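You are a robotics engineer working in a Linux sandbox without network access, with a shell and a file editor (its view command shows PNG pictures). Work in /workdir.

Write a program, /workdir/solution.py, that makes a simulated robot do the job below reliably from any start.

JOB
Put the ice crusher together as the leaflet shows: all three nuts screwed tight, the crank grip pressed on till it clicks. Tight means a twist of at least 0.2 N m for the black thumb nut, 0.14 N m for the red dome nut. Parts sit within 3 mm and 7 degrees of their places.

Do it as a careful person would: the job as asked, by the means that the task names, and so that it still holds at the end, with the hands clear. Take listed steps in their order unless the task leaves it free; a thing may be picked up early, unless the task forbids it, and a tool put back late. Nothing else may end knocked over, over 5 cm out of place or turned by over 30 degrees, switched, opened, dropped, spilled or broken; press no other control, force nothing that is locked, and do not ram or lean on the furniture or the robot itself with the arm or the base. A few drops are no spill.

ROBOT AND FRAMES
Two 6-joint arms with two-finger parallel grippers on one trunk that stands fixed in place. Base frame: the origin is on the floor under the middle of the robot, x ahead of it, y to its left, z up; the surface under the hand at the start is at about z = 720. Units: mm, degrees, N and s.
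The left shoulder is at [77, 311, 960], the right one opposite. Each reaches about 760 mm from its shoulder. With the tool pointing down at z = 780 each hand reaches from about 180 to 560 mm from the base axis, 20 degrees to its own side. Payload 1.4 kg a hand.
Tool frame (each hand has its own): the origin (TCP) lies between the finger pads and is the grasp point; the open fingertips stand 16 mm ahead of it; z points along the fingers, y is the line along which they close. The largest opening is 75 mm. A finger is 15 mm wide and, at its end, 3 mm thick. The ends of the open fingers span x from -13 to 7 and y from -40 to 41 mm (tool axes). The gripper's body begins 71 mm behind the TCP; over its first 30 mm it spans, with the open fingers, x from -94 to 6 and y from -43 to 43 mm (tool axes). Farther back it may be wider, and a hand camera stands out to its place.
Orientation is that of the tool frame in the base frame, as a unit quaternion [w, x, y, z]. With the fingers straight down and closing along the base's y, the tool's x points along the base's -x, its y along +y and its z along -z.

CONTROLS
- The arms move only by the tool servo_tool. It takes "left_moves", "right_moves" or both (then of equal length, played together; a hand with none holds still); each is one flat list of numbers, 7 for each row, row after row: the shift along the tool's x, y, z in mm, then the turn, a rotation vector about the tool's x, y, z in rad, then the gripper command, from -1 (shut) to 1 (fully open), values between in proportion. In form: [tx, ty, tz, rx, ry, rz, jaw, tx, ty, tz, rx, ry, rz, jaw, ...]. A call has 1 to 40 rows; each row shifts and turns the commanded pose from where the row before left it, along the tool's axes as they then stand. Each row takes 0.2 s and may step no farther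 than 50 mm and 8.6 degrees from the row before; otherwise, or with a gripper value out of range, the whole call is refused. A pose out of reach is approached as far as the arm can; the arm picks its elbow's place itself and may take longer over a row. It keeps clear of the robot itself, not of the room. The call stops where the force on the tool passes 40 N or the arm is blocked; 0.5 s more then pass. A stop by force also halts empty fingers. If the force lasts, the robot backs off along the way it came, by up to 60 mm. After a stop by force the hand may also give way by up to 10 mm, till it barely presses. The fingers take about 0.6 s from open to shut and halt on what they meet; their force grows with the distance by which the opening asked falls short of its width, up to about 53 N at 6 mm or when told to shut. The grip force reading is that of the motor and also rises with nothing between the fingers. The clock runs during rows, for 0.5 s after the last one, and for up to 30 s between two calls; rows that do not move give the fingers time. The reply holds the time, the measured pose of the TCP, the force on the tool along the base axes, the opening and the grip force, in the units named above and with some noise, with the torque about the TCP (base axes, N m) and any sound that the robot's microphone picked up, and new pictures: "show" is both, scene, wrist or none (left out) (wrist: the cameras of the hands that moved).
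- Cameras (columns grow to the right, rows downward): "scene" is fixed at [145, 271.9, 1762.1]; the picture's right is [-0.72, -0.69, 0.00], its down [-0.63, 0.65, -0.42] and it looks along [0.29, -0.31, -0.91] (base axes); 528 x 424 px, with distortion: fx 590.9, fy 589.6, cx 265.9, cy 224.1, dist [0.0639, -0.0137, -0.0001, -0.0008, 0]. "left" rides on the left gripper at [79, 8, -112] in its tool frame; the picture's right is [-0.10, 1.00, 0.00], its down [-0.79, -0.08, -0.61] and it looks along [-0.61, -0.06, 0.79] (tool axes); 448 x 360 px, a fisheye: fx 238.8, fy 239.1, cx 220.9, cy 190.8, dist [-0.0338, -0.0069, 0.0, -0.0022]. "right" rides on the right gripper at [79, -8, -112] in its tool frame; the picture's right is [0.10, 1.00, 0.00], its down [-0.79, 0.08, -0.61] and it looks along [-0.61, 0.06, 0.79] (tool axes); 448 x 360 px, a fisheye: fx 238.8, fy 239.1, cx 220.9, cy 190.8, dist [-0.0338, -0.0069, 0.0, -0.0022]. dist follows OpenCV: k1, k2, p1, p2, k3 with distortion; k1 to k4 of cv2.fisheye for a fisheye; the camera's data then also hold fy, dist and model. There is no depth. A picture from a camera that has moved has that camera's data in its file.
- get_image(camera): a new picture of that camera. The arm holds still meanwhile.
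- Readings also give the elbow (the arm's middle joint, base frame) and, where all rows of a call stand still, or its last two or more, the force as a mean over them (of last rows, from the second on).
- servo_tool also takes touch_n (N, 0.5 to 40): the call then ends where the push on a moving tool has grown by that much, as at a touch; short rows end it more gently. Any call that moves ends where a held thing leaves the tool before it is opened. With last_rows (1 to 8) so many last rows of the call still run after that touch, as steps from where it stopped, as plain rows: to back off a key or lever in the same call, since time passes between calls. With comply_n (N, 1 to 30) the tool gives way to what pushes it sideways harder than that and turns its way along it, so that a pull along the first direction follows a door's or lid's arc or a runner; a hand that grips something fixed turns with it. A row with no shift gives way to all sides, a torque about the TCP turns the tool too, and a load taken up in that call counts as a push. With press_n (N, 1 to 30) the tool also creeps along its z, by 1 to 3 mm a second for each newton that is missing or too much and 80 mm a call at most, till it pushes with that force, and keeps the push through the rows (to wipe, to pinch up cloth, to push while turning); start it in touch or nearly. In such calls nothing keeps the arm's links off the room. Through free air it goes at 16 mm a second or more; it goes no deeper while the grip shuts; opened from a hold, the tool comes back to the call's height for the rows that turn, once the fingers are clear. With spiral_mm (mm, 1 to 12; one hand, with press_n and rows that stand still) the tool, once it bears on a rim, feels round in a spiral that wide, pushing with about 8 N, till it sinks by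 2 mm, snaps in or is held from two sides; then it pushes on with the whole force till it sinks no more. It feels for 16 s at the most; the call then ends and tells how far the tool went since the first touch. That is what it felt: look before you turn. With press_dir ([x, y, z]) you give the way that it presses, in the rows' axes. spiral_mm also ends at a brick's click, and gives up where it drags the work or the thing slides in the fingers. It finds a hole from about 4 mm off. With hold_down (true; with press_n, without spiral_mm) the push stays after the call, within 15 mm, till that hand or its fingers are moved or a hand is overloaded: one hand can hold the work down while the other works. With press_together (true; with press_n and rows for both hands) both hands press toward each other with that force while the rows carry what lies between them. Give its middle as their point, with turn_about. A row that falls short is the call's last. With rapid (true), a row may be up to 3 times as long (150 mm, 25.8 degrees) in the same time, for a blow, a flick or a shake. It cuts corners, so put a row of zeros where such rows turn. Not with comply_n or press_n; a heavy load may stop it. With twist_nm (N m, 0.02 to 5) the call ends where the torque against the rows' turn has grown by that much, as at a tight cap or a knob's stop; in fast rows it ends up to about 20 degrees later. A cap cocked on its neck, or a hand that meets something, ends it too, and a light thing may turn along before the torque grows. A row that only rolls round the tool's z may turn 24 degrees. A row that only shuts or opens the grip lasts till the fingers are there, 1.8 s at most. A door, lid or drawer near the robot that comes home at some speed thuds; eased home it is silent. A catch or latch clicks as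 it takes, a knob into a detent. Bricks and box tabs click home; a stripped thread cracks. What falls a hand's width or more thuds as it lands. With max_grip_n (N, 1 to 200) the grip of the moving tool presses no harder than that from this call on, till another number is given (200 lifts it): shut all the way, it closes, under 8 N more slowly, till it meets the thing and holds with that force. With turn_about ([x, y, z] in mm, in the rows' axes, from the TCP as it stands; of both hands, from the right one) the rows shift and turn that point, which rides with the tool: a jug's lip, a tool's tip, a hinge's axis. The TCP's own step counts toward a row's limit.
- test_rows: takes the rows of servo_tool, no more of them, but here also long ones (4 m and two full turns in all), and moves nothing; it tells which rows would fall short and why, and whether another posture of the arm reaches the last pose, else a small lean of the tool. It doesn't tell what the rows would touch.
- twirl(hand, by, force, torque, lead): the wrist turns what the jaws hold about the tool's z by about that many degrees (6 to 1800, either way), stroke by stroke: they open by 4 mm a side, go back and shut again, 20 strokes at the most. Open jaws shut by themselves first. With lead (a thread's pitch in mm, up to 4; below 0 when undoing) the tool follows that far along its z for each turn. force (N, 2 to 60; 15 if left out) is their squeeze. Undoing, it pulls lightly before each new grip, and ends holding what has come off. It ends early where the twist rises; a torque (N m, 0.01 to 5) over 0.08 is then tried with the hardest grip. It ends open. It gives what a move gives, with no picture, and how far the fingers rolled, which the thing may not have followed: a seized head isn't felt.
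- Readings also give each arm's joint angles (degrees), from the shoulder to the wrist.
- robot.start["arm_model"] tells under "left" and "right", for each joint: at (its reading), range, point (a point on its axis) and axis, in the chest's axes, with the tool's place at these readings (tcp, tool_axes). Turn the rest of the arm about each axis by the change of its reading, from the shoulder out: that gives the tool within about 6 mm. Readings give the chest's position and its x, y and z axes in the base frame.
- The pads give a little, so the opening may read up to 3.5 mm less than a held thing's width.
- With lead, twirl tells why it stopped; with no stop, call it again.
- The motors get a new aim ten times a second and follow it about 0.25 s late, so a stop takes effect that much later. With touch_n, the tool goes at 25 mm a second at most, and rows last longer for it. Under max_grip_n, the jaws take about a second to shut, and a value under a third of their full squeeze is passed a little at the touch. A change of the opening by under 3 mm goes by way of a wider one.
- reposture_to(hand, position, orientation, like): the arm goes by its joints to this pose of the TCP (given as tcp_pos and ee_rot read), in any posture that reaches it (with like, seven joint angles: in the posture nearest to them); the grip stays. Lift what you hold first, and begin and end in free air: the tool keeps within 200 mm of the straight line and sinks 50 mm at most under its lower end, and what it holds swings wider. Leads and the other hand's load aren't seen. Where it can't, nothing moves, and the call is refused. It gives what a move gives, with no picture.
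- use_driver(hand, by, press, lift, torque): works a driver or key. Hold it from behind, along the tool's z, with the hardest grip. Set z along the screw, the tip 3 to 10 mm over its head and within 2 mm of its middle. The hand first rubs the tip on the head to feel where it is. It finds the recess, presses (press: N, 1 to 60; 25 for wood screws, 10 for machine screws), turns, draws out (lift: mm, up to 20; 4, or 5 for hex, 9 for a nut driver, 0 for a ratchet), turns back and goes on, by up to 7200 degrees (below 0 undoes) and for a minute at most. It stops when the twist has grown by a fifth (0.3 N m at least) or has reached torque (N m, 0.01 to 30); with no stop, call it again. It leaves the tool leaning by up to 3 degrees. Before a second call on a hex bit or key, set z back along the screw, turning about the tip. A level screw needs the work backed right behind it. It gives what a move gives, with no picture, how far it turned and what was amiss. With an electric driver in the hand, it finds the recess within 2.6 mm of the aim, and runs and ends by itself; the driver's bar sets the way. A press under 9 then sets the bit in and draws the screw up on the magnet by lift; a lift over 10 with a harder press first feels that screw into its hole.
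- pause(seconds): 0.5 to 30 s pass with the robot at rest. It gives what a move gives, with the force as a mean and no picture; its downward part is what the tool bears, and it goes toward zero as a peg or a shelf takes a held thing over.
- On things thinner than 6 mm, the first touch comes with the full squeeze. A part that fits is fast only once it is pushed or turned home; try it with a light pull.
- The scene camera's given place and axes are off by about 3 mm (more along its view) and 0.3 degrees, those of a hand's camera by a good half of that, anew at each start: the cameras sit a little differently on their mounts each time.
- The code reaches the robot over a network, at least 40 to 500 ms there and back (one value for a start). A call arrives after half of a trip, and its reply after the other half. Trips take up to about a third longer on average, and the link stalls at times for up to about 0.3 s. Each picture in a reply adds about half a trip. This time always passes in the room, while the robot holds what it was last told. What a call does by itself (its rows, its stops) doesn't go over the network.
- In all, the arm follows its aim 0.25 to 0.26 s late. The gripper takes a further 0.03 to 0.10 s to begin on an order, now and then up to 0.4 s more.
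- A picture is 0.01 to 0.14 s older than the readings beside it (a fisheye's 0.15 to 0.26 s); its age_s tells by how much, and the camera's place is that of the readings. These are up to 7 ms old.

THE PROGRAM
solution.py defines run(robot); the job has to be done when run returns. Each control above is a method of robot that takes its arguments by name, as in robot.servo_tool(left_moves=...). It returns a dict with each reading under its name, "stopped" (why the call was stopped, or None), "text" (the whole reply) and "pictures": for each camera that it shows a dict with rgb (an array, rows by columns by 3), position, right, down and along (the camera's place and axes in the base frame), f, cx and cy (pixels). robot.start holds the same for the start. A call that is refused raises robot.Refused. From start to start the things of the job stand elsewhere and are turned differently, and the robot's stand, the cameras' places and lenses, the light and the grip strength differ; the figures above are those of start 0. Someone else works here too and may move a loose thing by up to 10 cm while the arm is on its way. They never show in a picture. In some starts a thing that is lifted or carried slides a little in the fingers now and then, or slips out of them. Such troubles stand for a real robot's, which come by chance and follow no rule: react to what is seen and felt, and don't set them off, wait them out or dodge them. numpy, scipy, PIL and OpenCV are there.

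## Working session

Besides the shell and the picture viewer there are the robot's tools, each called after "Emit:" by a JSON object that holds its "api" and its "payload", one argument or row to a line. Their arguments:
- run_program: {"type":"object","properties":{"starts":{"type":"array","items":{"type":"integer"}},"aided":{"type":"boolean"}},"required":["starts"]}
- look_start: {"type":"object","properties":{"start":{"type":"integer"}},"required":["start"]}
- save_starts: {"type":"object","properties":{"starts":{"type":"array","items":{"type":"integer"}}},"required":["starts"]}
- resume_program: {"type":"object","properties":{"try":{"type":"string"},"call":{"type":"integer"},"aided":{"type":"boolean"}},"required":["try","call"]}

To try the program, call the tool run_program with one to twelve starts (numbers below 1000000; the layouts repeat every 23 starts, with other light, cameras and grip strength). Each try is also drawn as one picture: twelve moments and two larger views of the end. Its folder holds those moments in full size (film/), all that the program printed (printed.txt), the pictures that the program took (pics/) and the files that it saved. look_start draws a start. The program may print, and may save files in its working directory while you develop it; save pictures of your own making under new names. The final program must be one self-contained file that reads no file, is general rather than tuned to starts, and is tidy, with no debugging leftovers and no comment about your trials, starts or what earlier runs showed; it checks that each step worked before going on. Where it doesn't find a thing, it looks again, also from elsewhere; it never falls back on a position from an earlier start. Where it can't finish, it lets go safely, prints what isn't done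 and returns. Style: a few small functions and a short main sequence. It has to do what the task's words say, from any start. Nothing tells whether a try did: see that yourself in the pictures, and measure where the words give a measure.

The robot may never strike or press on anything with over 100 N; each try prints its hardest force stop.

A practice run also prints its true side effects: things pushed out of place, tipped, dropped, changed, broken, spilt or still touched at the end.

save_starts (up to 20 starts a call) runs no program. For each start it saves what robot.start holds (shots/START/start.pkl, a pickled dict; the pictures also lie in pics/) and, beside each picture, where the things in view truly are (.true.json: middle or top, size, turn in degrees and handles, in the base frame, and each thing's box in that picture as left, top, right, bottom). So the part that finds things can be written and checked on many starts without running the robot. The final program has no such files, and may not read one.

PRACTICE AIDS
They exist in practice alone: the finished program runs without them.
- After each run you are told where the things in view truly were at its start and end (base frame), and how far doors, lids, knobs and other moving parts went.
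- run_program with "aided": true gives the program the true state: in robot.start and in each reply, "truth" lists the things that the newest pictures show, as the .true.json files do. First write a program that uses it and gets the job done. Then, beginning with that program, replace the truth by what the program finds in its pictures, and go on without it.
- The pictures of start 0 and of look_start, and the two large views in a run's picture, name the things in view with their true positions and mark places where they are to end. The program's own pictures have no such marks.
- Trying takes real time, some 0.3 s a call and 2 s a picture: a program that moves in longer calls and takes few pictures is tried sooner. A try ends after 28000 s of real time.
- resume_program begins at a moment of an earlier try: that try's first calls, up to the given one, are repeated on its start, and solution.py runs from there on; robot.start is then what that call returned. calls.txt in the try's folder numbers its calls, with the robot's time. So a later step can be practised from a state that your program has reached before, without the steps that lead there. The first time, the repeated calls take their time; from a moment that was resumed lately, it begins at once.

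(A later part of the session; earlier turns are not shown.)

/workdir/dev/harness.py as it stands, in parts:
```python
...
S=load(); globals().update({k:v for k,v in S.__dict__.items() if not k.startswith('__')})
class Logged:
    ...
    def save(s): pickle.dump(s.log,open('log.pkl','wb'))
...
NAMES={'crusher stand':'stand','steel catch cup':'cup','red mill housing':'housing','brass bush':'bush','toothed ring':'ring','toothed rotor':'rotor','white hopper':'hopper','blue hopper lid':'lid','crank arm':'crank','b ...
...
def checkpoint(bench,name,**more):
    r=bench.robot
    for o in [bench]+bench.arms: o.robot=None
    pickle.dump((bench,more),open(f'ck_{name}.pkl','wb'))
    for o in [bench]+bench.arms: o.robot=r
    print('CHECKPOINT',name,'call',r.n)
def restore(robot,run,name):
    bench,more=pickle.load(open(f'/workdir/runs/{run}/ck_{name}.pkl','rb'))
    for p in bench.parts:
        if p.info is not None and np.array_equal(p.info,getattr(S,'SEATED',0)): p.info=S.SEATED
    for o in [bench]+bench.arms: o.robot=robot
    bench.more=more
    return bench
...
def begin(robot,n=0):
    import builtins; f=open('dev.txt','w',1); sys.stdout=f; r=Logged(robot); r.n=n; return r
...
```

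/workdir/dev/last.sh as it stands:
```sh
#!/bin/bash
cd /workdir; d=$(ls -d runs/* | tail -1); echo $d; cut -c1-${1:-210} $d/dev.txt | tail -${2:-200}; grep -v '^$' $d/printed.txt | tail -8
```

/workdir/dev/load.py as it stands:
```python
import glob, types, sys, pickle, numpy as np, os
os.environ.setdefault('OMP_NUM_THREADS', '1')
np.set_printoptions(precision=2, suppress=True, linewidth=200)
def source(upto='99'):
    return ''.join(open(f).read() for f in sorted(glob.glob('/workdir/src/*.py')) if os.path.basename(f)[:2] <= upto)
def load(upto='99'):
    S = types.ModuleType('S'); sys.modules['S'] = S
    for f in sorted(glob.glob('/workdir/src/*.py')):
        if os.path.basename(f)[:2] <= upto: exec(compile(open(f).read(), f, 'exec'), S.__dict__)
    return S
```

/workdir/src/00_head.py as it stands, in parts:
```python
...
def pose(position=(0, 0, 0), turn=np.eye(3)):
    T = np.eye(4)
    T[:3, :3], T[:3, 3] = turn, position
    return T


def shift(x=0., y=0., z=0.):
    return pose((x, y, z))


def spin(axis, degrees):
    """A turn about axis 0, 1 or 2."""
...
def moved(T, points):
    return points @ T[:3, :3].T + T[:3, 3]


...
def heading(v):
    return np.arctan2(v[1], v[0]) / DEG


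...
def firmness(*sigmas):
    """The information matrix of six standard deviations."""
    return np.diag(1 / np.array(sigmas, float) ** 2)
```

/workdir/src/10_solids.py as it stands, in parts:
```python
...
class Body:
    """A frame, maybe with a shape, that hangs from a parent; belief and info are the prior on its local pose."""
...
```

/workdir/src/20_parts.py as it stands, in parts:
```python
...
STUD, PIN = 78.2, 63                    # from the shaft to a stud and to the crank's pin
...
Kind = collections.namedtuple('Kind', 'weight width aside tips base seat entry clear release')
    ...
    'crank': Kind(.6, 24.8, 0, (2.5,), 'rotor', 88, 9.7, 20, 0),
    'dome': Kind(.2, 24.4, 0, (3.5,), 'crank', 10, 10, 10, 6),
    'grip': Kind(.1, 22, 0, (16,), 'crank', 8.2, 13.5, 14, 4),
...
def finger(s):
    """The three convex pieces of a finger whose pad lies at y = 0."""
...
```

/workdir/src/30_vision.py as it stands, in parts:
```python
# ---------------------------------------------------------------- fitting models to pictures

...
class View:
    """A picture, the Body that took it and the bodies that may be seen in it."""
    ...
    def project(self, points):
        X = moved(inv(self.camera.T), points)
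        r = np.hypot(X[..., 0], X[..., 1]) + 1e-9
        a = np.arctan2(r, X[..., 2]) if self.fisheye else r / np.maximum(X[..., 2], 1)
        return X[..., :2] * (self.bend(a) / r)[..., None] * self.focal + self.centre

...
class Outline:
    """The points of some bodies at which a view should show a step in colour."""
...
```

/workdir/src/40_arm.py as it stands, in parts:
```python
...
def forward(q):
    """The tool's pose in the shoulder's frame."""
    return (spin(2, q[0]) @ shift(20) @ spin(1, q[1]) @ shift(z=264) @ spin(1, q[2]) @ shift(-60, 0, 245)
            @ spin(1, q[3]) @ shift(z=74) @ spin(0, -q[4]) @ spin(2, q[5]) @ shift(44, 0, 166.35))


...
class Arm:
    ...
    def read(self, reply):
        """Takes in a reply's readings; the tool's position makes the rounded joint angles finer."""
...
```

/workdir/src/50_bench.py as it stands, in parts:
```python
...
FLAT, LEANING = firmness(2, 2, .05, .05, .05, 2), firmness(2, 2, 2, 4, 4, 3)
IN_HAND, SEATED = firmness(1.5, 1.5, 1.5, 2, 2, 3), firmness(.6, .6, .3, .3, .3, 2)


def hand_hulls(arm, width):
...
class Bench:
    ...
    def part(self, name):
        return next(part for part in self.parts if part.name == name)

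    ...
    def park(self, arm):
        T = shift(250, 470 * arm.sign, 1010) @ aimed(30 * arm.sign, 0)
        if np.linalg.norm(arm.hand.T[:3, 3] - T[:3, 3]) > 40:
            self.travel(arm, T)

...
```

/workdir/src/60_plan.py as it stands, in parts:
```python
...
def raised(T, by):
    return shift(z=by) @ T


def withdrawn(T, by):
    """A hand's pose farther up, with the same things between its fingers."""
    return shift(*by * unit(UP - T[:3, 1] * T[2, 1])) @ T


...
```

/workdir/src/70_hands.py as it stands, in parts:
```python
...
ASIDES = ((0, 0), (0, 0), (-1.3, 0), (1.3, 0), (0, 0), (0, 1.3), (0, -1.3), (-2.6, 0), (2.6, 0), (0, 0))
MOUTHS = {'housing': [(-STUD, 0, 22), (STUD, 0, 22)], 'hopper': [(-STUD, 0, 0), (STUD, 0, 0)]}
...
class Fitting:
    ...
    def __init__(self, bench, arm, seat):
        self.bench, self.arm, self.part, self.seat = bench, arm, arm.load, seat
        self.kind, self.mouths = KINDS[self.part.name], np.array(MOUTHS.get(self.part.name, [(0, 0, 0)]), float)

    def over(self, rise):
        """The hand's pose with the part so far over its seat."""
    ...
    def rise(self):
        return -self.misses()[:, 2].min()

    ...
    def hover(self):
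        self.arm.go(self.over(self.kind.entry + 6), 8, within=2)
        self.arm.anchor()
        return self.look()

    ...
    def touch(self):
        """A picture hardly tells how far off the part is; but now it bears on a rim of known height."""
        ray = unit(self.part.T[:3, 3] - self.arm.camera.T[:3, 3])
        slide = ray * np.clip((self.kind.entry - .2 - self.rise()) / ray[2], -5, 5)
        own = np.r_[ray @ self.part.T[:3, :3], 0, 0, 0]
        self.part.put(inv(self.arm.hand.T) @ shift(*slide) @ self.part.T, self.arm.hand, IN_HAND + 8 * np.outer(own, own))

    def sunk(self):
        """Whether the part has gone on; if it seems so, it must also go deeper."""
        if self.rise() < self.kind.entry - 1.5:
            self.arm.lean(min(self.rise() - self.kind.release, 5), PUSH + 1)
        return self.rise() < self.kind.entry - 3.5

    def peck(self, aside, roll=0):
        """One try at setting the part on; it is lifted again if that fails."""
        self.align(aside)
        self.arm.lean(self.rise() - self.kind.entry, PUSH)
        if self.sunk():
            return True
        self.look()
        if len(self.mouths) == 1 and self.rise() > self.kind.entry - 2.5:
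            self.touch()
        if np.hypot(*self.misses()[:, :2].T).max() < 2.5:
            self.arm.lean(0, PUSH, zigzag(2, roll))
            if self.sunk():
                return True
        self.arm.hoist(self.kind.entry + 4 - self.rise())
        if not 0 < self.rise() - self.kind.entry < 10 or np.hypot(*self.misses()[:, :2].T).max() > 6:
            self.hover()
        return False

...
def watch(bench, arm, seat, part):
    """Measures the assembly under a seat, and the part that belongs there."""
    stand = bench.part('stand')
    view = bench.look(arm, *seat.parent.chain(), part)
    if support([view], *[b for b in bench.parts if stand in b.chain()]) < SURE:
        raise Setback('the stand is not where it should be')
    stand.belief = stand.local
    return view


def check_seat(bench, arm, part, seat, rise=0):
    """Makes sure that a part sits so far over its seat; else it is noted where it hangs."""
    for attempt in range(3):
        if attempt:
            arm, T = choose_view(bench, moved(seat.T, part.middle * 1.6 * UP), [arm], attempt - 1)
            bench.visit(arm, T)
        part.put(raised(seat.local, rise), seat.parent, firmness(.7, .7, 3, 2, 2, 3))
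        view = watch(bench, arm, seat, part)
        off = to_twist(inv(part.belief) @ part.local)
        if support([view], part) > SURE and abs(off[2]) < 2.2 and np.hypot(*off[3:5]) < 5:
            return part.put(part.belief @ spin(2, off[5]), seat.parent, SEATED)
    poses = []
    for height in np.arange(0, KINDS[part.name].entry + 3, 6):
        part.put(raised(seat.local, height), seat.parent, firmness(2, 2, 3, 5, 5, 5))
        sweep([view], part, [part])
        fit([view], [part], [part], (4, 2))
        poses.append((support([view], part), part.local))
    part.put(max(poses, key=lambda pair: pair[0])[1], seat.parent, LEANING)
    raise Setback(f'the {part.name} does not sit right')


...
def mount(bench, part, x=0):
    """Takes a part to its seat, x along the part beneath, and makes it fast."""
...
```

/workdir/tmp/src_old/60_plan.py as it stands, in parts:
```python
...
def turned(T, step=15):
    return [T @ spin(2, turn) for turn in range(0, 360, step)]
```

```bash
cd /workdir; cat > dev/tl.py <<'E'
import sys,pickle; sys.path.insert(0,'/workdir/dev')
from harness import *
run=sys.argv[1]; names=sys.argv[2].split(','); lo=int(sys.argv[3]) if len(sys.argv)>3 else 0; hi=int(sys.argv[4]) if len(sys.argv)>4 else 9999
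for e in pickle.load(open(f'/workdir/runs/{run}/log.pkl','rb')):
    if 'state' in e and lo<=e['state']['n']<=hi:
        print(e['state']['n'],e['state']['who'][:14],*['%s %s y%d t%d z%s;'%(NAMES[t['name']],t['centre'],t['yaw'],t['tilt'],t['foot_top_z']) for t in e['rep'].get('truth') or [] if NAMES.get(t['name']) in names])
E
python3 dev/tl.py 022_start23 crank,dome,grip | cut -c1-250; ls runs/022_start23/pics | head -3;  ls runs/022_start23/pics | wc -l; cat dev/mont.py
```

```text
404 look<approach crank [482.0, 50.0, 973.0] y90 t3 z[960.0, 986.0]; dome [236.0, -173.0, 730.0] y64 t0 z[720.0, 740.0]; grip [587.0, 120.0, 737.0] y-174 t0 z[720.0, 754.0];
408 look<hover crank [481.0, 49.0, 947.0] y90 t1 z[936.0, 959.0]; dome [236.0, -173.0, 730.0] y64 t0 z[720.0, 740.0]; grip [587.0, 120.0, 737.0] y-174 t0 z[720.0, 754.0];
411 look<hover crank [469.0, 45.0, 953.0] y112 t0 z[942.0, 964.0]; dome [236.0, -173.0, 730.0] y64 t0 z[720.0, 740.0]; grip [587.0, 120.0, 737.0] y-174 t0 z[720.0, 754.0];
415 look<peck crank [470.0, 45.0, 945.0] y112 t1 z[934.0, 957.0]; dome [236.0, -173.0, 730.0] y64 t0 z[720.0, 740.0]; grip [587.0, 120.0, 737.0] y-174 t0 z[720.0, 754.0];
429 check_seat<rel crank [477.0, 46.0, 934.0] y98 t5 z[919.0, 949.0]; dome [236.0, -173.0, 730.0] y64 t0 z[720.0, 740.0]; grip [587.0, 120.0, 737.0] y-174 t0 z[720.0, 754.0];
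434 check_seat<rel crank [477.0, 46.0, 934.0] y98 t5 z[919.0, 949.0]; dome [236.0, -173.0, 730.0] y64 t0 z[720.0, 740.0]; grip [587.0, 120.0, 737.0] y-174 t0 z[720.0, 754.0];
439 glance crank [477.0, 46.0, 934.0] y98 t5 z[919.0, 949.0]; dome [236.0, -173.0, 730.0] y64 t0 z[720.0, 740.0]; grip [587.0, 120.0, 737.0] y-174 t0 z[720.0, 754.0];
444 glance crank [477.0, 46.0, 934.0] y98 t5 z[919.0, 949.0]; dome [236.0, -173.0, 730.0] y64 t0 z[720.0, 740.0]; grip [587.0, 120.0, 737.0] y-174 t0 z[720.0, 754.0];
450 glance crank [477.0, 46.0, 934.0] y98 t5 z[919.0, 949.0]; dome [236.0, -173.0, 774.0] y64 t0 z[764.0, 785.0]; grip [587.0, 120.0, 737.0] y-174 t0 z[720.0, 754.0];
453 look<approach crank [477.0, 46.0, 934.0] y98 t5 z[919.0, 949.0]; dome [481.0, 15.0, 976.0] y120 t0 z[966.0, 987.0]; grip [587.0, 120.0, 737.0] y-174 t0 z[720.0, 754.0];
456 look<hover crank [477.0, 46.0, 934.0] y98 t5 z[919.0, 949.0]; dome [483.0, 15.0, 961.0] y120 t1 z[950.0, 971.0]; grip [587.0, 120.0, 737.0] y-174 t0 z[720.0, 754.0];
460 look<peck crank [477.0, 45.0, 934.0] y98 t6 z[919.0, 949.0]; dome [481.0, 15.0, 952.0] y120 t0 z[942.0, 962.0]; grip [587.0, 120.0, 737.0] y-174 t0 z[720.0, 754.0];
467 look<hover crank [477.0, 45.0, 934.0] y98 t6 z[919.0, 949.0]; dome [489.0, 13.0, 959.0] y126 t2 z[948.0, 969.0]; grip [587.0, 120.0, 737.0] y-174 t0 z[720.0, 754.0];
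474 look<peck crank [477.0, 45.0, 934.0] y98 t6 z[919.0, 949.0]; dome [487.0, 13.0, 955.0] y126 t1 z[945.0, 966.0]; grip [587.0, 120.0, 737.0] y-174 t0 z[720.0, 754.0];
478 look<hover crank [477.0, 45.0, 934.0] y98 t6 z[919.0, 949.0]; dome [483.0, 16.0, 958.0] y126 t2 z[947.0, 969.0]; grip [587.0, 120.0, 737.0] y-174 t0 z[720.0, 754.0];
485 check_seat<rel crank [477.0, 45.0, 934.0] y98 t6 z[919.0, 949.0]; dome [481.0, 15.0, 952.0] y125 t0 z[942.0, 962.0]; grip [587.0, 120.0, 737.0] y-174 t0 z[720.0, 754.0];
488 measure<reach crank [477.0, 45.0, 934.0] y98 t6 z[919.0, 949.0]; dome [481.0, 15.0, 952.0] y125 t0 z[942.0, 962.0]; grip [587.0, 120.0, 737.0] y-174 t0 z[720.0, 754.0];
510 measure<run crank [474.0, 45.0, 934.0] y104 t5 z[919.0, 949.0]; dome [481.0, 15.0, 951.0] y144 t0 z[941.0, 961.0]; grip [587.0, 120.0, 737.0] y-174 t0 z[720.0, 754.0];
533 measure<run crank [472.0, 45.0, 934.0] y106 t6 z[918.0, 950.0]; dome [481.0, 15.0, 950.0] y165 t0 z[940.0, 960.0]; grip [587.0, 120.0, 737.0] y-174 t0 z[720.0, 754.0];
552 measure<run crank [470.0, 44.0, 934.0] y110 t6 z[919.0, 949.0]; dome [481.0, 15.0, 949.0] y-173 t0 z[939.0, 959.0]; grip [587.0, 120.0, 737.0] y-174 t0 z[720.0, 754.0];
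574 measure<run crank [469.0, 44.0, 934.0] y112 t6 z[919.0, 950.0]; dome [481.0, 15.0, 948.0] y-151 t0 z[938.0, 958.0]; grip [587.0, 120.0, 737.0] y-174 t0 z[720.0, 754.0];
593 measure<run crank [469.0, 43.0, 934.0] y113 t5 z[919.0, 949.0]; dome [481.0, 15.0, 947.0] y-121 t0 z[937.0, 957.0]; grip [587.0, 120.0, 737.0] y-174 t0 z[720.0, 754.0];
616 measure<run crank [469.0, 43.0, 935.0] y112 t3 z[922.0, 948.0]; dome [481.0, 15.0, 946.0] y-91 t0 z[936.0, 956.0]; grip [587.0, 120.0, 737.0] y-174 t0 z[720.0, 754.0];
643 check_seat<run crank [471.0, 44.0, 935.0] y108 t2 z[923.0, 948.0]; dome [481.0, 15.0, 946.0] y122 t0 z[936.0, 956.0]; grip [587.0, 120.0, 737.0] y-174 t0 z[720.0, 754.0];
646 glance crank [471.0, 44.0, 935.0] y108 t2 z[923.0, 948.0]; dome [481.0, 15.0, 946.0] y122 t0 z[936.0, 956.0]; grip [587.0, 120.0, 737.0] y-174 t0 z[720.0, 754.0];
648 glance crank [471.0, 44.0, 935.0] y108 t2 z[923.0, 948.0]; dome [481.0, 15.0, 946.0] y122 t0 z[936.0, 956.0]; grip [587.0, 120.0, 737.0] y-174 t0 z[720.0, 754.0];
655 glance crank [471.0, 44.0, 935.0] y108 t2 z[923.0, 948.0]; dome [481.0, 15.0, 946.0] y122 t0 z[936.0, 956.0]; grip [585.0, 120.0, 779.0] y-174 t0 z[762.0, 796.0];
658 look<approach crank [471.0, 44.0, 935.0] y108 t2 z[923.0, 948.0]; dome [481.0, 15.0, 946.0] y122 t0 z[936.0, 956.0]; grip [460.0, 74.0, 981.0] y-149 t1 z[963.0, 998.0];
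661 look<hover crank [471.0, 44.0, 935.0] y108 t2 z[923.0, 948.0]; dome [481.0, 15.0, 946.0] y122 t0 z[936.0, 956.0]; grip [462.0, 73.0, 969.0] y-150 t1 z[952.0, 987.0];
669 look<peck crank [471.0, 44.0, 935.0] y108 t3 z[922.0, 948.0]; dome [481.0, 15.0, 946.0] y122 t0 z[936.0, 956.0]; grip [459.0, 72.0, 961.0] y-150 t2 z[944.0, 979.0];
674 look<peck crank [471.0, 44.0, 935.0] y108 t2 z[922.0, 948.0]; dome [481.0, 15.0, 946.0] y122 t0 z[936.0, 956.0]; grip [462.0, 70.0, 962.0] y-150 t2 z[944.0, 979.0];
680 look<peck crank [471.0, 44.0, 935.0] y108 t2 z[922.0, 948.0]; dome [481.0, 15.0, 946.0] y122 t0 z[936.0, 956.0]; grip [461.0, 70.0, 962.0] y-150 t2 z[944.0, 979.0];
685 look<peck crank [471.0, 44.0, 935.0] y108 t2 z[922.0, 948.0]; dome [481.0, 15.0, 946.0] y122 t0 z[936.0, 956.0]; grip [463.0, 70.0, 961.0] y-150 t2 z[944.0, 979.0];
690 look<peck crank [471.0, 44.0, 935.0] y108 t3 z[922.0, 948.0]; dome [481.0, 15.0, 946.0] y122 t0 z[936.0, 956.0]; grip [462.0, 70.0, 961.0] y-150 t2 z[944.0, 979.0];
695 look<peck crank [471.0, 44.0, 935.0] y108 t2 z[922.0, 948.0]; dome [481.0, 15.0, 946.0] y122 t0 z[936.0, 956.0]; grip [463.0, 70.0, 961.0] y-150 t2 z[944.0, 979.0];
700 look<peck crank [471.0, 44.0, 935.0] y108 t2 z[922.0, 948.0]; dome [481.0, 15.0, 946.0] y122 t0 z[936.0, 956.0]; grip [462.0, 70.0, 961.0] y-150 t2 z[944.0, 979.0];
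705 look<peck crank [472.0, 44.0, 935.0] y108 t3 z[922.0, 948.0]; dome [481.0, 15.0, 946.0] y122 t0 z[936.0, 956.0]; grip [461.0, 70.0, 961.0] y-150 t3 z[944.0, 979.0];
711 look<peck crank [472.0, 44.0, 935.0] y108 t3 z[922.0, 948.0]; dome [481.0, 15.0, 946.0] y122 t0 z[936.0, 956.0]; grip [465.0, 69.0, 961.0] y-150 t2 z[944.0, 979.0];
720 look<peck crank [471.0, 44.0, 935.0] y108 t2 z[922.0, 948.0]; dome [481.0, 15.0, 946.0] y122 t0 z[936.0, 956.0]; grip [464.0, 70.0, 961.0] y-150 t2 z[944.0, 979.0];
461_right.json
461_right.png
465_right.json
80
import sys, cv2, numpy as np, os
def mont(files, out='/workdir/tmp/m.png', cols=2, s=2.0, crop=None, gamma=0.8):
    ims=[]
    for f in files:
        im=cv2.imread(f) if isinstance(f,str) else f
        if crop: im=im[crop[1]:crop[3],crop[0]:crop[2]]
        im=cv2.resize(im,None,fx=s,fy=s,interpolation=cv2.INTER_CUBIC)
        im=(255*(im/255.)**gamma).astype(np.uint8)
        if isinstance(f,str): cv2.putText(im,os.path.basename(f)[:-4],(4,16),0,0.55,(0,255,255),1)
        ims.append(im)
    h=max(i.shape[0] for i in ims); w=max(i.shape[1] for i in ims)
    ims=[cv2.copyMakeBorder(i,0,h-i.shape[0],0,w-i.shape[1],0) for i in ims]
    while len(ims)%cols: ims.append(ims[0]*0)
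    cv2.imwrite(out,np.vstack([np.hstack(ims[j:j+cols]) for j in range(0,len(ims),cols)]))
if __name__=='__main__':
    a=sys.argv[1:]
    kw={}
    while '=' in a[0]:
        k,v=a.pop(0).split('='); kw[k]=eval(v) if k!='out' else v
    mont(a,**kw)
```

```bash
cd /workdir; cat dev/viz.py; cat > dev/ovl.py <<'E'
"""ovl.py run n1,n2,.. [half=70] [raw=1] [cols=3]: the recorded state drawn over the pictures, zoomed on the subject"""
import sys,pickle; sys.path.insert(0,'/workdir/dev')
from harness import *
def looks(run): return [e for e in pickle.load(open(f'/workdir/runs/{run}/log.pkl','rb')) if 'state' in e]
def rebuild(e):
    s=e['state']; pic=e['rep']['pictures'][s['side']]; hand=Body('hand',local=s['hand']); cam=Body('camera',local=inv(s['hand'])@s['cam'],parent=hand)
    parts=[Body(n,SHAPES[n],T) for n,T,h in s['parts']]; fing=[Body('finger',finger(k),shift(y=k*s['width']/2),hand,gap=30) for k in SIDES]
    return View(pic,cam,[Body('board',SHAPES['board'],s['board'],gap=50)]+parts+fing),parts,hand
def tile(v,centre,half,size,draw=True,text=''):
    z=size/(2*half); M=np.array([[z,0,-(centre[0]-half)*z],[0,z,-(centre[1]-half)*z]])
    im=cv2.warpAffine(np.clip(255*(v.rgb/230)**.75,0,255).astype(np.uint8)[...,::-1],M,(size,size),flags=cv2.INTER_CUBIC)
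    if draw:
        o=Outline(v,[b for b in v.bodies if b.solids],2.5)
        for p in o.pixels@M[:,:2].T+M[:,2]: cv2.circle(im,tuple(int(x) for x in p.round()),1,(0,255,0),-1)
    im=im[::-1,::-1].copy() if v.fisheye else im
    cv2.putText(im,text,(4,16),0,.55,(0,255,255),1); return im
def sheet(ims,cols):
    while len(ims)%cols: ims.append(ims[0]*0)
    cv2.imwrite('/workdir/tmp/m.png',np.vstack([np.hstack(ims[j:j+cols]) for j in range(0,len(ims),cols)]))
if __name__=='__main__':
    kw=dict(half=70,raw=0,cols=3); kw.update({a.split('=')[0]:int(a.split('=')[1]) for a in sys.argv[3:]})
    L={e['state']['n']:e for e in looks(sys.argv[1])}; ims=[]
    for n in map(int,sys.argv[2].split(',')):
        v,parts,hand=rebuild(L[n]); k=L[n]['state']['sub']
        c=v.project(moved(parts[k].T,parts[k].middle)) if k is not None and kw['half']<200 else v.centre
        for d in ([0,1] if kw['raw']==1 else [0] if kw['raw']==2 else [1]): ims.append(tile(v,c,kw['half'],1500//kw['cols'],d,'%d %s'%(n,L[n]['state']['who'])))
    sheet(ims,kw['cols'])
E
python3 dev/ovl.py 022_start23 658,661,669,680 raw=1 cols=4 half=80
```

```text
import cv2, numpy as np
def draw(S, view, bodies=None, s=3, crop=None, text='', gamma=.8, around=None, half=60):
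    bodies = bodies or [b for b in view.bodies if b.solids]
    im = np.clip(view.rgb[..., ::-1], 0, 255)
    im = cv2.resize((255 * (im / 255) ** gamma).astype(np.uint8), None, fx=s, fy=s, interpolation=cv2.INTER_CUBIC)
    if bodies != 'none':
        o = S.Outline(view, bodies).search(2); gap, w = o.misfit(.8)
        for p, k in zip(o.pixels, w):
            cv2.circle(im, tuple(np.int32(np.round(((p + .5) * s - .5) * 16))), 12 if s < 4 else 18, (0, 255, 0) if k > .4 else (0, 220, 255) if k > .15 else (255, 0, 255), -1, cv2.LINE_AA, 4)
    if around is not None:
        u = view.project(np.array(around, float)[None])[0]; crop = (int(u[0] - half), int(u[1] - half), int(u[0] + half), int(u[1] + half))
    if crop:
        im = cv2.warpAffine(im, np.array([[1, 0, -round(crop[0] * s)], [0, 1, -round(crop[1] * s)]], float), (round((crop[2] - crop[0]) * s), round((crop[3] - crop[1]) * s)))
    cv2.putText(im, str(text), (4, 16), 0, .55, (0, 255, 255), 1)
    return im
def sheet(ims, cols=3, out='/workdir/tmp/m.png'):
    h = max(i.shape[0] for i in ims); w = max(i.shape[1] for i in ims)
    ims = [cv2.copyMakeBorder(i, 0, h - i.shape[0], 0, w - i.shape[1], 0) for i in ims]
    while len(ims) % cols: ims.append(ims[0] * 0)
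    cv2.imwrite(out, np.vstack([np.hstack(ims[j:j + cols]) for j in range(0, len(ims), cols)]))
```

View /workdir/tmp/m.png

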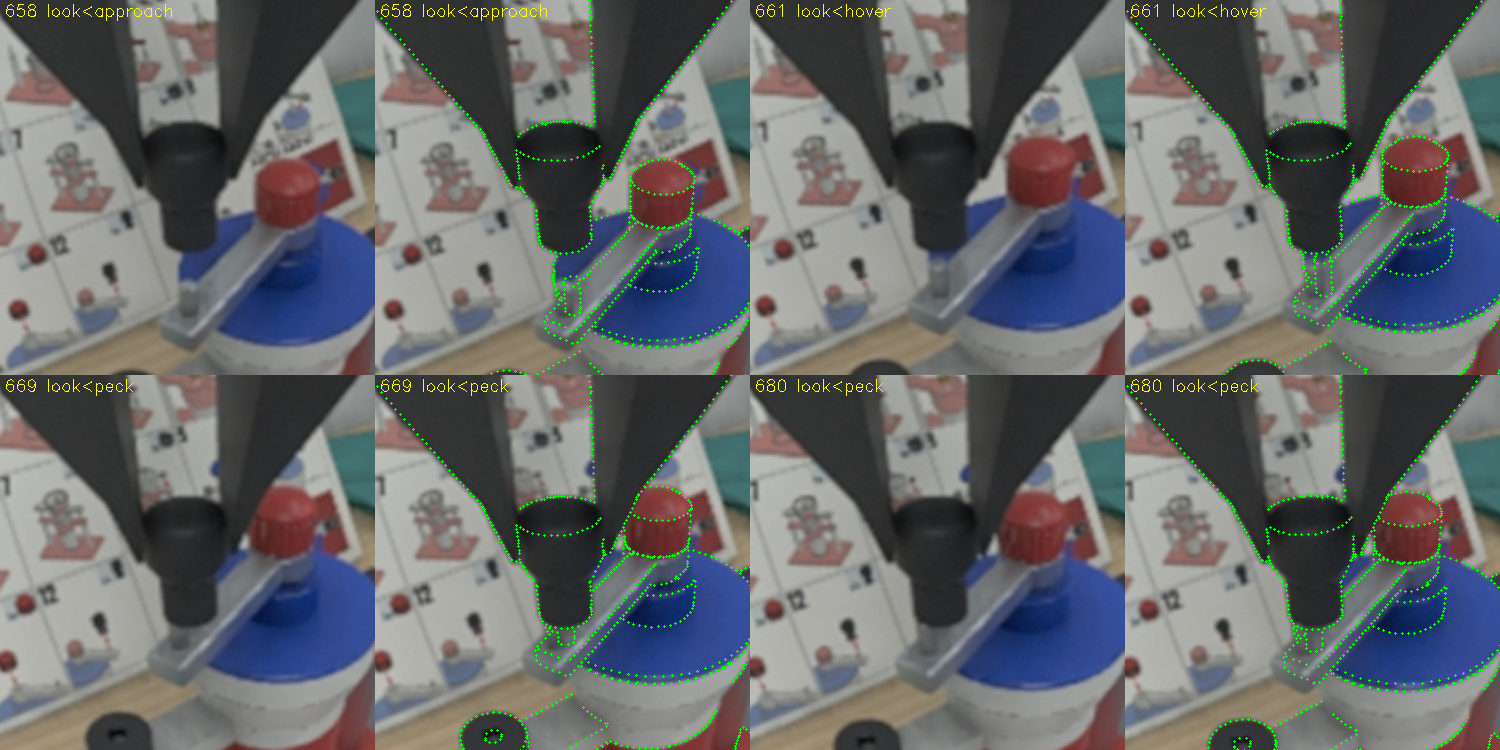

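```bash
cd /workdir; python3 - <<'E'
import re
def sub(f,a,b,n=1):
    s=open(f).read(); assert s.count(a)>=1,(f,a); open(f,'w').write(s.replace(a,b) if n==0 else s.replace(a,b,n))
P='src/20_parts.py'; B='src/50_bench.py'; H='src/70_hands.py'
sub(P,"'dome': Kind(.2, 24.4, 0, (3.5,), 'crank', 10, 10, 10, 6)","'dome': Kind(.2, 24.4, 0, (3.5,), 'housing', 116.5, 9.3, 10, 6.3)")
sub(B,"firmness(.6, .6, .3, .3, .3, 2)\n","firmness(.6, .6, .3, .3, .3, 2)\nSWIVELS = firmness(.4, .4, .6, 1, 2.5, 6)        # the crank, which also hangs down a little\n")
sub(H,"""        slide = ray * np.clip((self.kind.entry - .2 - self.rise()) / ray[2], -5, 5)
""","""        slide = ray * np.clip((self.kind.entry - .2 - self.rise()) * ray[2] / (ray[2] ** 2 + .15), -4, 4)
""")
sub(H,"""        self.part.put(inv(self.arm.hand.T) @ shift(*slide) @ self.part.T, self.arm.hand, IN_HAND + 8 * np.outer(own, own))
""","""        self.part.put(inv(self.arm.hand.T) @ shift(*slide) @ self.part.T, self.arm.hand, IN_HAND + 2 * np.outer(own, own))
""")
sub(H,"""        return self.rise() < self.kind.entry - 3.5
""","""        height = forward(self.arm.q)[2, 3]
        self.rim = max(self.rim, height)
        return self.rise() < self.kind.entry - 3.5 or (self.short and height < self.rim - 1.7)
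""")
sub(H,"""np.array(MOUTHS.get(self.part.name, [(0, 0, 0)]), float)
""","""np.array(MOUTHS.get(self.part.name, [(0, 0, 0)]), float)
        self.short, self.rim = self.part.name in ('dome', 'grip'), -np.inf
""")
sub(H,"""        self.hover()
        if not any(self.peck(aside) for aside in ASIDES):""","""        \"\"\"A part that goes on only a short way first feels for the height of the rim.\"\"\"
        self.hover()
        if not any(self.peck(aside) for aside in ((0, 4.5),) * self.short + ASIDES):""")
sub(H,"""    stand.belief = stand.local
    return view""","""    stand.belief = stand.local
    if seat.parent.info is SWIVELS:
        seat.parent.belief = pose(seat.parent.belief[:3, 3], seat.parent.local[:3, :3])
    return view""")
sub(H,"""    for attempt in range(3):
        if attempt:
            arm, T = choose_view""","""    crank = part.name == 'crank'
    for attempt in range(3):
        if attempt:
            arm, T = choose_view""")
sub(H,"""        part.put(raised(seat.local, rise), seat.parent, firmness(.7, .7, 3, 2, 2, 3))""","""        part.put(raised(seat.local, rise) @ spin(1, 4 * crank), seat.parent, firmness(.7, .7, 3, 2, 2, 3 + 4 * crank))""")
sub(H,"return part.put(part.belief @ spin(2, off[5]), seat.parent, SEATED)","return part.put(spin_about(part.belief, off[5]), seat.parent, SWIVELS if crank else SEATED)")
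sub(H,"spin_about(part.belief, off[5])","turned(part.belief, off[5])")
sub('src/60_plan.py',"def withdrawn(T, by):","def turned(T, degrees):\n    return pose(T[:3, 3], (spin(2, degrees) @ T)[:3, :3])\n\n\ndef withdrawn(T, by):")
E
cat > solution.py <<'E'
import sys; sys.path.insert(0,'/workdir/dev')
from tr import *
def run(robot):
    robot=begin(robot,643); b=restore(robot,'022_start23','dome')
    try:
        c=b.part('crank'); d=b.part('dome'); d.put(shift(0,0,116.5),b.part('housing'),SEATED); c.put(c.belief@spin(1,3),c.parent,SWIVELS)
        S.mount(b,b.part('grip'),PIN); checkpoint(b,'grip')
        b.park(b.arms[0]); b.park(b.arms[1])
    finally: robot.save()
E
python3 -c "
import sys; sys.path.insert(0,'dev'); import tr"
```

```text
(no output)
```

Emit:
{"api": "resume_program", "payload": {
  "try": "022_start23",
  "call": 643,
  "aided": true
}}

```text
start 23: the program crashed; ended at 1766 s after 92 calls; force stops 0; side effects: mill grip is still touched; picture: runs/023_start23/film.png
truly, at the start (base frame, mm): crusher stand middle [482.0, 14.0, 803.0], turned -90.0 degrees; steel catch cup middle [540.0, 184.0, 763.0], turned 3.0 degrees; red mill housing middle [467.0, 259.0, 792.0], turned 0.0 degrees; brass bush middle [618.0, 175.0, 726.0], turned -36.0 degrees; toothed ring middle [326.0, 73.0, 748.0], turned 4.0 degrees; toothed rotor middle [596.0, 11.0, 769.0], turned -100.0 degrees; white hopper middle [467.0, -231.0, 754.0], turned 0.0 degrees; blue hopper lid middle [347.0, -151.0, 741.0], turned 180.0 degrees; crank arm middle [263.0, -52.0, 738.0], turned 124.0 degrees; black thumb nut middle [333.0, -17.0, 736.0], turned -151.0 degrees; black thumb nut middle [427.0, 160.0, 736.0], turned 49.0 degrees; red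 dome nut middle [236.0, -173.0, 730.0], turned 64.0 degrees; black crank grip middle [587.0, 120.0, 737.0], turned -174.0 degrees; crusher parts board middle [422.0, 14.0, 724.0], turned -90.0 degrees; teal t-shirt middle [490.0, 478.0, 734.0]
truly, at the end (base frame, mm): crusher stand middle [482.0, 14.0, 803.0], turned -90.0 degrees; steel catch cup middle [483.0, 14.0, 779.0], turned 0.0 degrees; red mill housing middle [481.0, 14.0, 882.0], turned -90.0 degrees; white hopper middle [481.0, 15.0, 878.0], turned 90.0 degrees; blue hopper lid middle [482.0, 15.0, 909.0], turned -150.0 degrees; crank arm middle [472.0, 44.0, 934.0], turned 107.0 degrees; black thumb nut middle [482.0, -64.0, 872.0], turned -74.0 degrees; black thumb nut middle [482.0, 92.0, 872.0], turned 57.0 degrees; red dome nut middle [481.0, 14.0, 946.0], turned 126.0 degrees; black crank grip middle [454.0, 83.0, 948.0], turned -141.0 degrees; crusher parts board middle [422.0, 14.0, 724.0], turned -90.0 degrees; folded teal t-shirt middle [402.0, -485.0, 749.0], turned 1.0 degrees; folded teal t-shirt middle [397.0, -467.0, 729.0], turned -1.0 degrees; leaflet middle [746.0, -70.0, 853.0], turned -91.0 degrees
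Traceback (most recent call last):
  File "solution.py", line 7, in run
    S.mount(b,b.part('grip'),PIN); checkpoint(b,'grip')
    ~~~~~~~^^^^^^^^^^^^^^^^^^^^^^
  File "/workdir/dev/tr.py", line 16, in g
    r=f(*a,**k)
  File "/workdir/src/70_hands.py", line 360, in mount
    press(fitting) if part.name == 'grip' else fitting.lower()
    ~~~~~^^^^^^^^^
  File "/workdir/src/70_hands.py", line 266, in press
    raise Setback('the grip does not click')
S.Setback: the grip does not click
```

```bash
cd /workdir; dev/last.sh 200 60; python3 dev/tl.py $(ls runs | tail -1) crank,grip | cut -c1-200
```

```text
runs/023_start23
== grip c643 t1565
 take grip c643 t1565 left pitch 30 at [587.0 120.0 720.0] q [-15.  64.  62.  31. -20.  34.]
  look c646 t1574 glance l grip sup 0.67 d[1.5 -1.6 -0.0 0.0 0.0 -0.0] err[-1.7 1.4 -0.0] tilt 0/0
  look c648 t1577 glance l grip sup 0.67 d[0.2 -0.7 -0.0 0.0 0.0 -0.0] err[-2.0 2.1 -0.0] tilt 0/0
  look c655 t1588 glance l grip sup 0.68 d[-0.3 1.2 0.8 0.6 -0.1 0.0] err[-1.5 1.5 -0.4] tilt 1/1
  width 21.2
  look c658 t1594 look<approach l grip sup 0.61 d[-0.0 0.1 -0.1 0.2 0.1 -0.0] err[-0.9 0.7 0.6] tilt 2/3 st 0.40[-0.7 -0.2]
  q [-26.  25.  74.  51.  -6.   2.]
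  look c662 t1599 look<hover l grip sup 0.58 d[-0.2 0.2 -0.1 0.2 0.2 -0.0] err[0.2 0.6 0.5] tilt 3/3 st 0.43[-0.1 0.1]
   lean [-2.5 -3.7] rise 3.0
  look c666 t1607 look<peck l grip sup 0.62 d[-0.3 0.3 -0.2 0.2 0.3 -0.0] err[0.5 0.7 0.7] tilt 2/2 st 0.42[0.5 0.6]
   touch [-5.0 -1.3]
   lean [-1.1 -0.0] rise 2.7
  look c674 t1625 look<peck l grip sup 0.50 d[-0.1 -0.1 0.7 0.4 0.4 0.0] err[2.9 -0.8 -0.8] tilt 3/3 st 0.44[0.2 0.4]
   touch [-6.2 0.4]
  look c678 t1631 look<hover l grip sup 0.49 d[-0.4 -0.1 0.9 0.5 1.5 0.0] err[5.6 -2.1 -2.1] tilt 5/6 st 0.43[0.4 0.5]
   lean [0.6 -0.1] rise -0.0
  look c681 t1636 look<peck l grip sup 0.47 d[-0.3 -0.3 0.9 0.4 1.4 0.0] err[5.7 -1.4 -2.0] tilt 5/5 st 0.44[0.3 1.1]
   touch [-1.4 1.8]
   zig [-1.9 1.7] rise 0.2
   lean [0.5 -0.2] rise 0.1
  look c690 t1660 look<peck l grip sup 0.42 d[-0.2 0.0 0.7 0.6 0.7 -0.0] err[7.5 -2.3 -2.8] tilt 4/5 st 0.44[0.2 0.8]
   touch [-1.4 0.0]
   zig [-1.9 0.2] rise 0.4
   lean [-1.1 -0.3] rise 0.2
  look c696 t1677 look<peck l grip sup 0.35 d[-0.1 0.1 0.5 0.7 -0.2 -0.0] err[9.0 -3.5 -3.6] tilt 4/6 st 0.45[0.1 0.4]
   touch [-1.9 -0.4]
   zig [-2.8 -0.5] rise -0.3
   lean [-0.7 -0.8] rise -0.3
  look c704 t1699 look<peck l grip sup 0.34 d[-0.0 0.0 0.3 0.6 -0.1 0.0] err[9.4 -3.0 -3.8] tilt 4/6 st 0.45[0.1 0.4]
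   touch [-2.1 -1.4]
   lean [-0.7 -0.8] rise 0.0
  look c708 t1707 look<peck l grip sup 0.34 d[0.0 -0.0 0.1 0.2 0.2 -0.0] err[9.6 -3.5 -3.9] tilt 4/6 st 0.45[-0.2 -0.3]
   touch [-2.0 -1.8]
   lean [0.7 0.9] rise -0.0
  look c714 t1720 look<peck l grip sup 0.37 d[0.0 -0.1 0.1 0.7 -0.2 -0.0] err[9.0 -3.0 -3.8] tilt 5/7 st 0.44[0.3 0.6]
   touch [1.0 2.5]
   lean [3.9 -2.0] rise -7.5
   lean [4.0 -2.7] rise -12.4
   bear 4 [3.9 -2.9 0.0] F [-3.2, 2.0, 4.6]
   bear 7 [4.4 -2.8 1.0] F [-0.7, 0.4, 8.8]
   bear 10 [4.2 -3.2 2.4] F [-5.8, 2.8, 9.5]
   bear 13 [4.1 -4.1 3.6] F [-2.8, 2.7, 13.9]
   bear 16 [4.5 -5.1 4.8] F [-1.3, 1.6, 17.6]
   bear 19 [4.4 -5.9 6.5] F [-3.2, 3.0, 19.4]
   bear 22 [5.2 -7.7 12.5] F [-2.3, 1.5, 20.8]
   bear 25 [4.7 -8.9 14.3] F [-4.8, 2.4, 24.2]
   bear 28 [4.3 -8.8 15.3] F [-2.7, 1.7, 27.8]
  ! bear c732 stopped in row 6 (left hand): the arm was blocked; the commanded pose is now the measured one
   bear 31 [-1.6 -5.4 1.3] F [-1.1, 2.2, 6.4]
  ! bear c733 stopped in row 6 (left hand): the arm was blocked; the commanded pose is now the measured one
   bear 34 [-2.5 -6.1 1.4] F [-3.4, 0.5, 4.9]
  ! bear c734 stopped in row 10 (left hand): the arm was blocked; the commanded pose is now the measured one
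   bear 37 [-3.0 -6.2 1.3] F [-2.8, 0.4, 5.7]
   bear 0 [-4.3 -5.9 0.1] F [-0.6, 1.0, 5.4]
  File "/workdir/dev/tr.py", line 16, in g
    r=f(*a,**k)
  File "/workdir/src/70_hands.py", line 360, in mount
    press(fitting) if part.name == 'grip' else fitting.lower()
    ~~~~~^^^^^^^^^
  File "/workdir/src/70_hands.py", line 266, in press
    raise Setback('the grip does not click')
S.Setback: the grip does not click
646 glance crank [471.0, 44.0, 935.0] y109 t2 z[923.0, 948.0]; grip [587.0, 120.0, 737.0] y-174 t0 z[720.0, 754.0];
648 glance crank [471.0, 44.0, 935.0] y109 t2 z[923.0, 948.0]; grip [587.0, 120.0, 737.0] y-174 t0 z[720.0, 754.0];
655 glance crank [471.0, 44.0, 935.0] y109 t2 z[923.0, 948.0]; grip [584.0, 121.0, 779.0] y-174 t1 z[762.0, 796.0];
658 look<approach crank [471.0, 44.0, 935.0] y109 t2 z[923.0, 948.0]; grip [469.0, 79.0, 977.0] y-149 t2 z[959.0, 994.0];
662 look<hover crank [471.0, 44.0, 935.0] y109 t2 z[923.0, 948.0]; grip [461.0, 74.0, 964.0] y-143 t3 z[946.0, 981.0];
666 look<peck crank [471.0, 44.0, 935.0] y109 t3 z[922.0, 948.0]; grip [465.0, 77.0, 961.0] y-142 t2 z[944.0, 979.0];
674 look<peck crank [470.0, 44.0, 935.0] y111 t3 z[922.0, 948.0]; grip [462.0, 76.0, 961.0] y-143 t3 z[943.0, 979.0];
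678 look<hover crank [470.0, 44.0, 935.0] y110 t2 z[923.0, 948.0]; grip [455.0, 76.0, 965.0] y-143 t5 z[947.0, 983.0];
681 look<peck crank [470.0, 44.0, 935.0] y110 t2 z[922.0, 948.0]; grip [455.0, 76.0, 961.0] y-143 t5 z[943.0, 980.0];
690 look<peck crank [470.0, 44.0, 935.0] y111 t3 z[922.0, 948.0]; grip [453.0, 78.0, 961.0] y-142 t4 z[943.0, 979.0];
696 look<peck crank [470.0, 44.0, 935.0] y111 t3 z[922.0, 948.0]; grip [453.0, 79.0, 961.0] y-142 t4 z[943.0, 979.0];
704 look<peck crank [469.0, 43.0, 935.0] y112 t3 z[922.0, 948.0]; grip [452.0, 79.0, 961.0] y-142 t4 z[943.0, 979.0];
708 look<peck crank [469.0, 43.0, 935.0] y112 t3 z[922.0, 948.0]; grip [451.0, 79.0, 961.0] y-142 t4 z[943.0, 979.0];
714 look<peck crank [469.0, 43.0, 935.0] y112 t3 z[922.0, 948.0]; grip [449.0, 76.0, 961.0] y-143 t5 z[943.0, 980.0];
```

```bash
cd /workdir; python3 - <<'E'
import sys; sys.path.insert(0,'dev')
from ovl import *
L={e['state']['n']:e for e in looks('023_start23')}; ims=[]
for n in (658,662,666):
    v,parts,hand=rebuild(L[n]); c=[p for p in parts if p.name=='crank'][0]
    print(n,c.T[:3,3].round(1),heading(c.T[:2,0]).round(1),'sag',(np.arcsin(-c.T[2,0])/DEG).round(1),'roll',(np.arcsin(c.T[2,1])/DEG).round(1))
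    ims.append([tile(v,v.project(moved(c.T,np.array([35,0,10.]))),50,500,d,str(n)) for d in (0,1)])
sheet([i[0] for i in ims]+[i[1] for i in ims],3)
E
```

```text
658 [482.2  12.9 924.9] 109.9 sag 3.4 roll 1.0
662 [483.   13.4 924.7] 108.4 sag 5.1 roll 0.8
666 [483.6  13.9 924.6] 108.4 sag 6.1 roll 0.3
```

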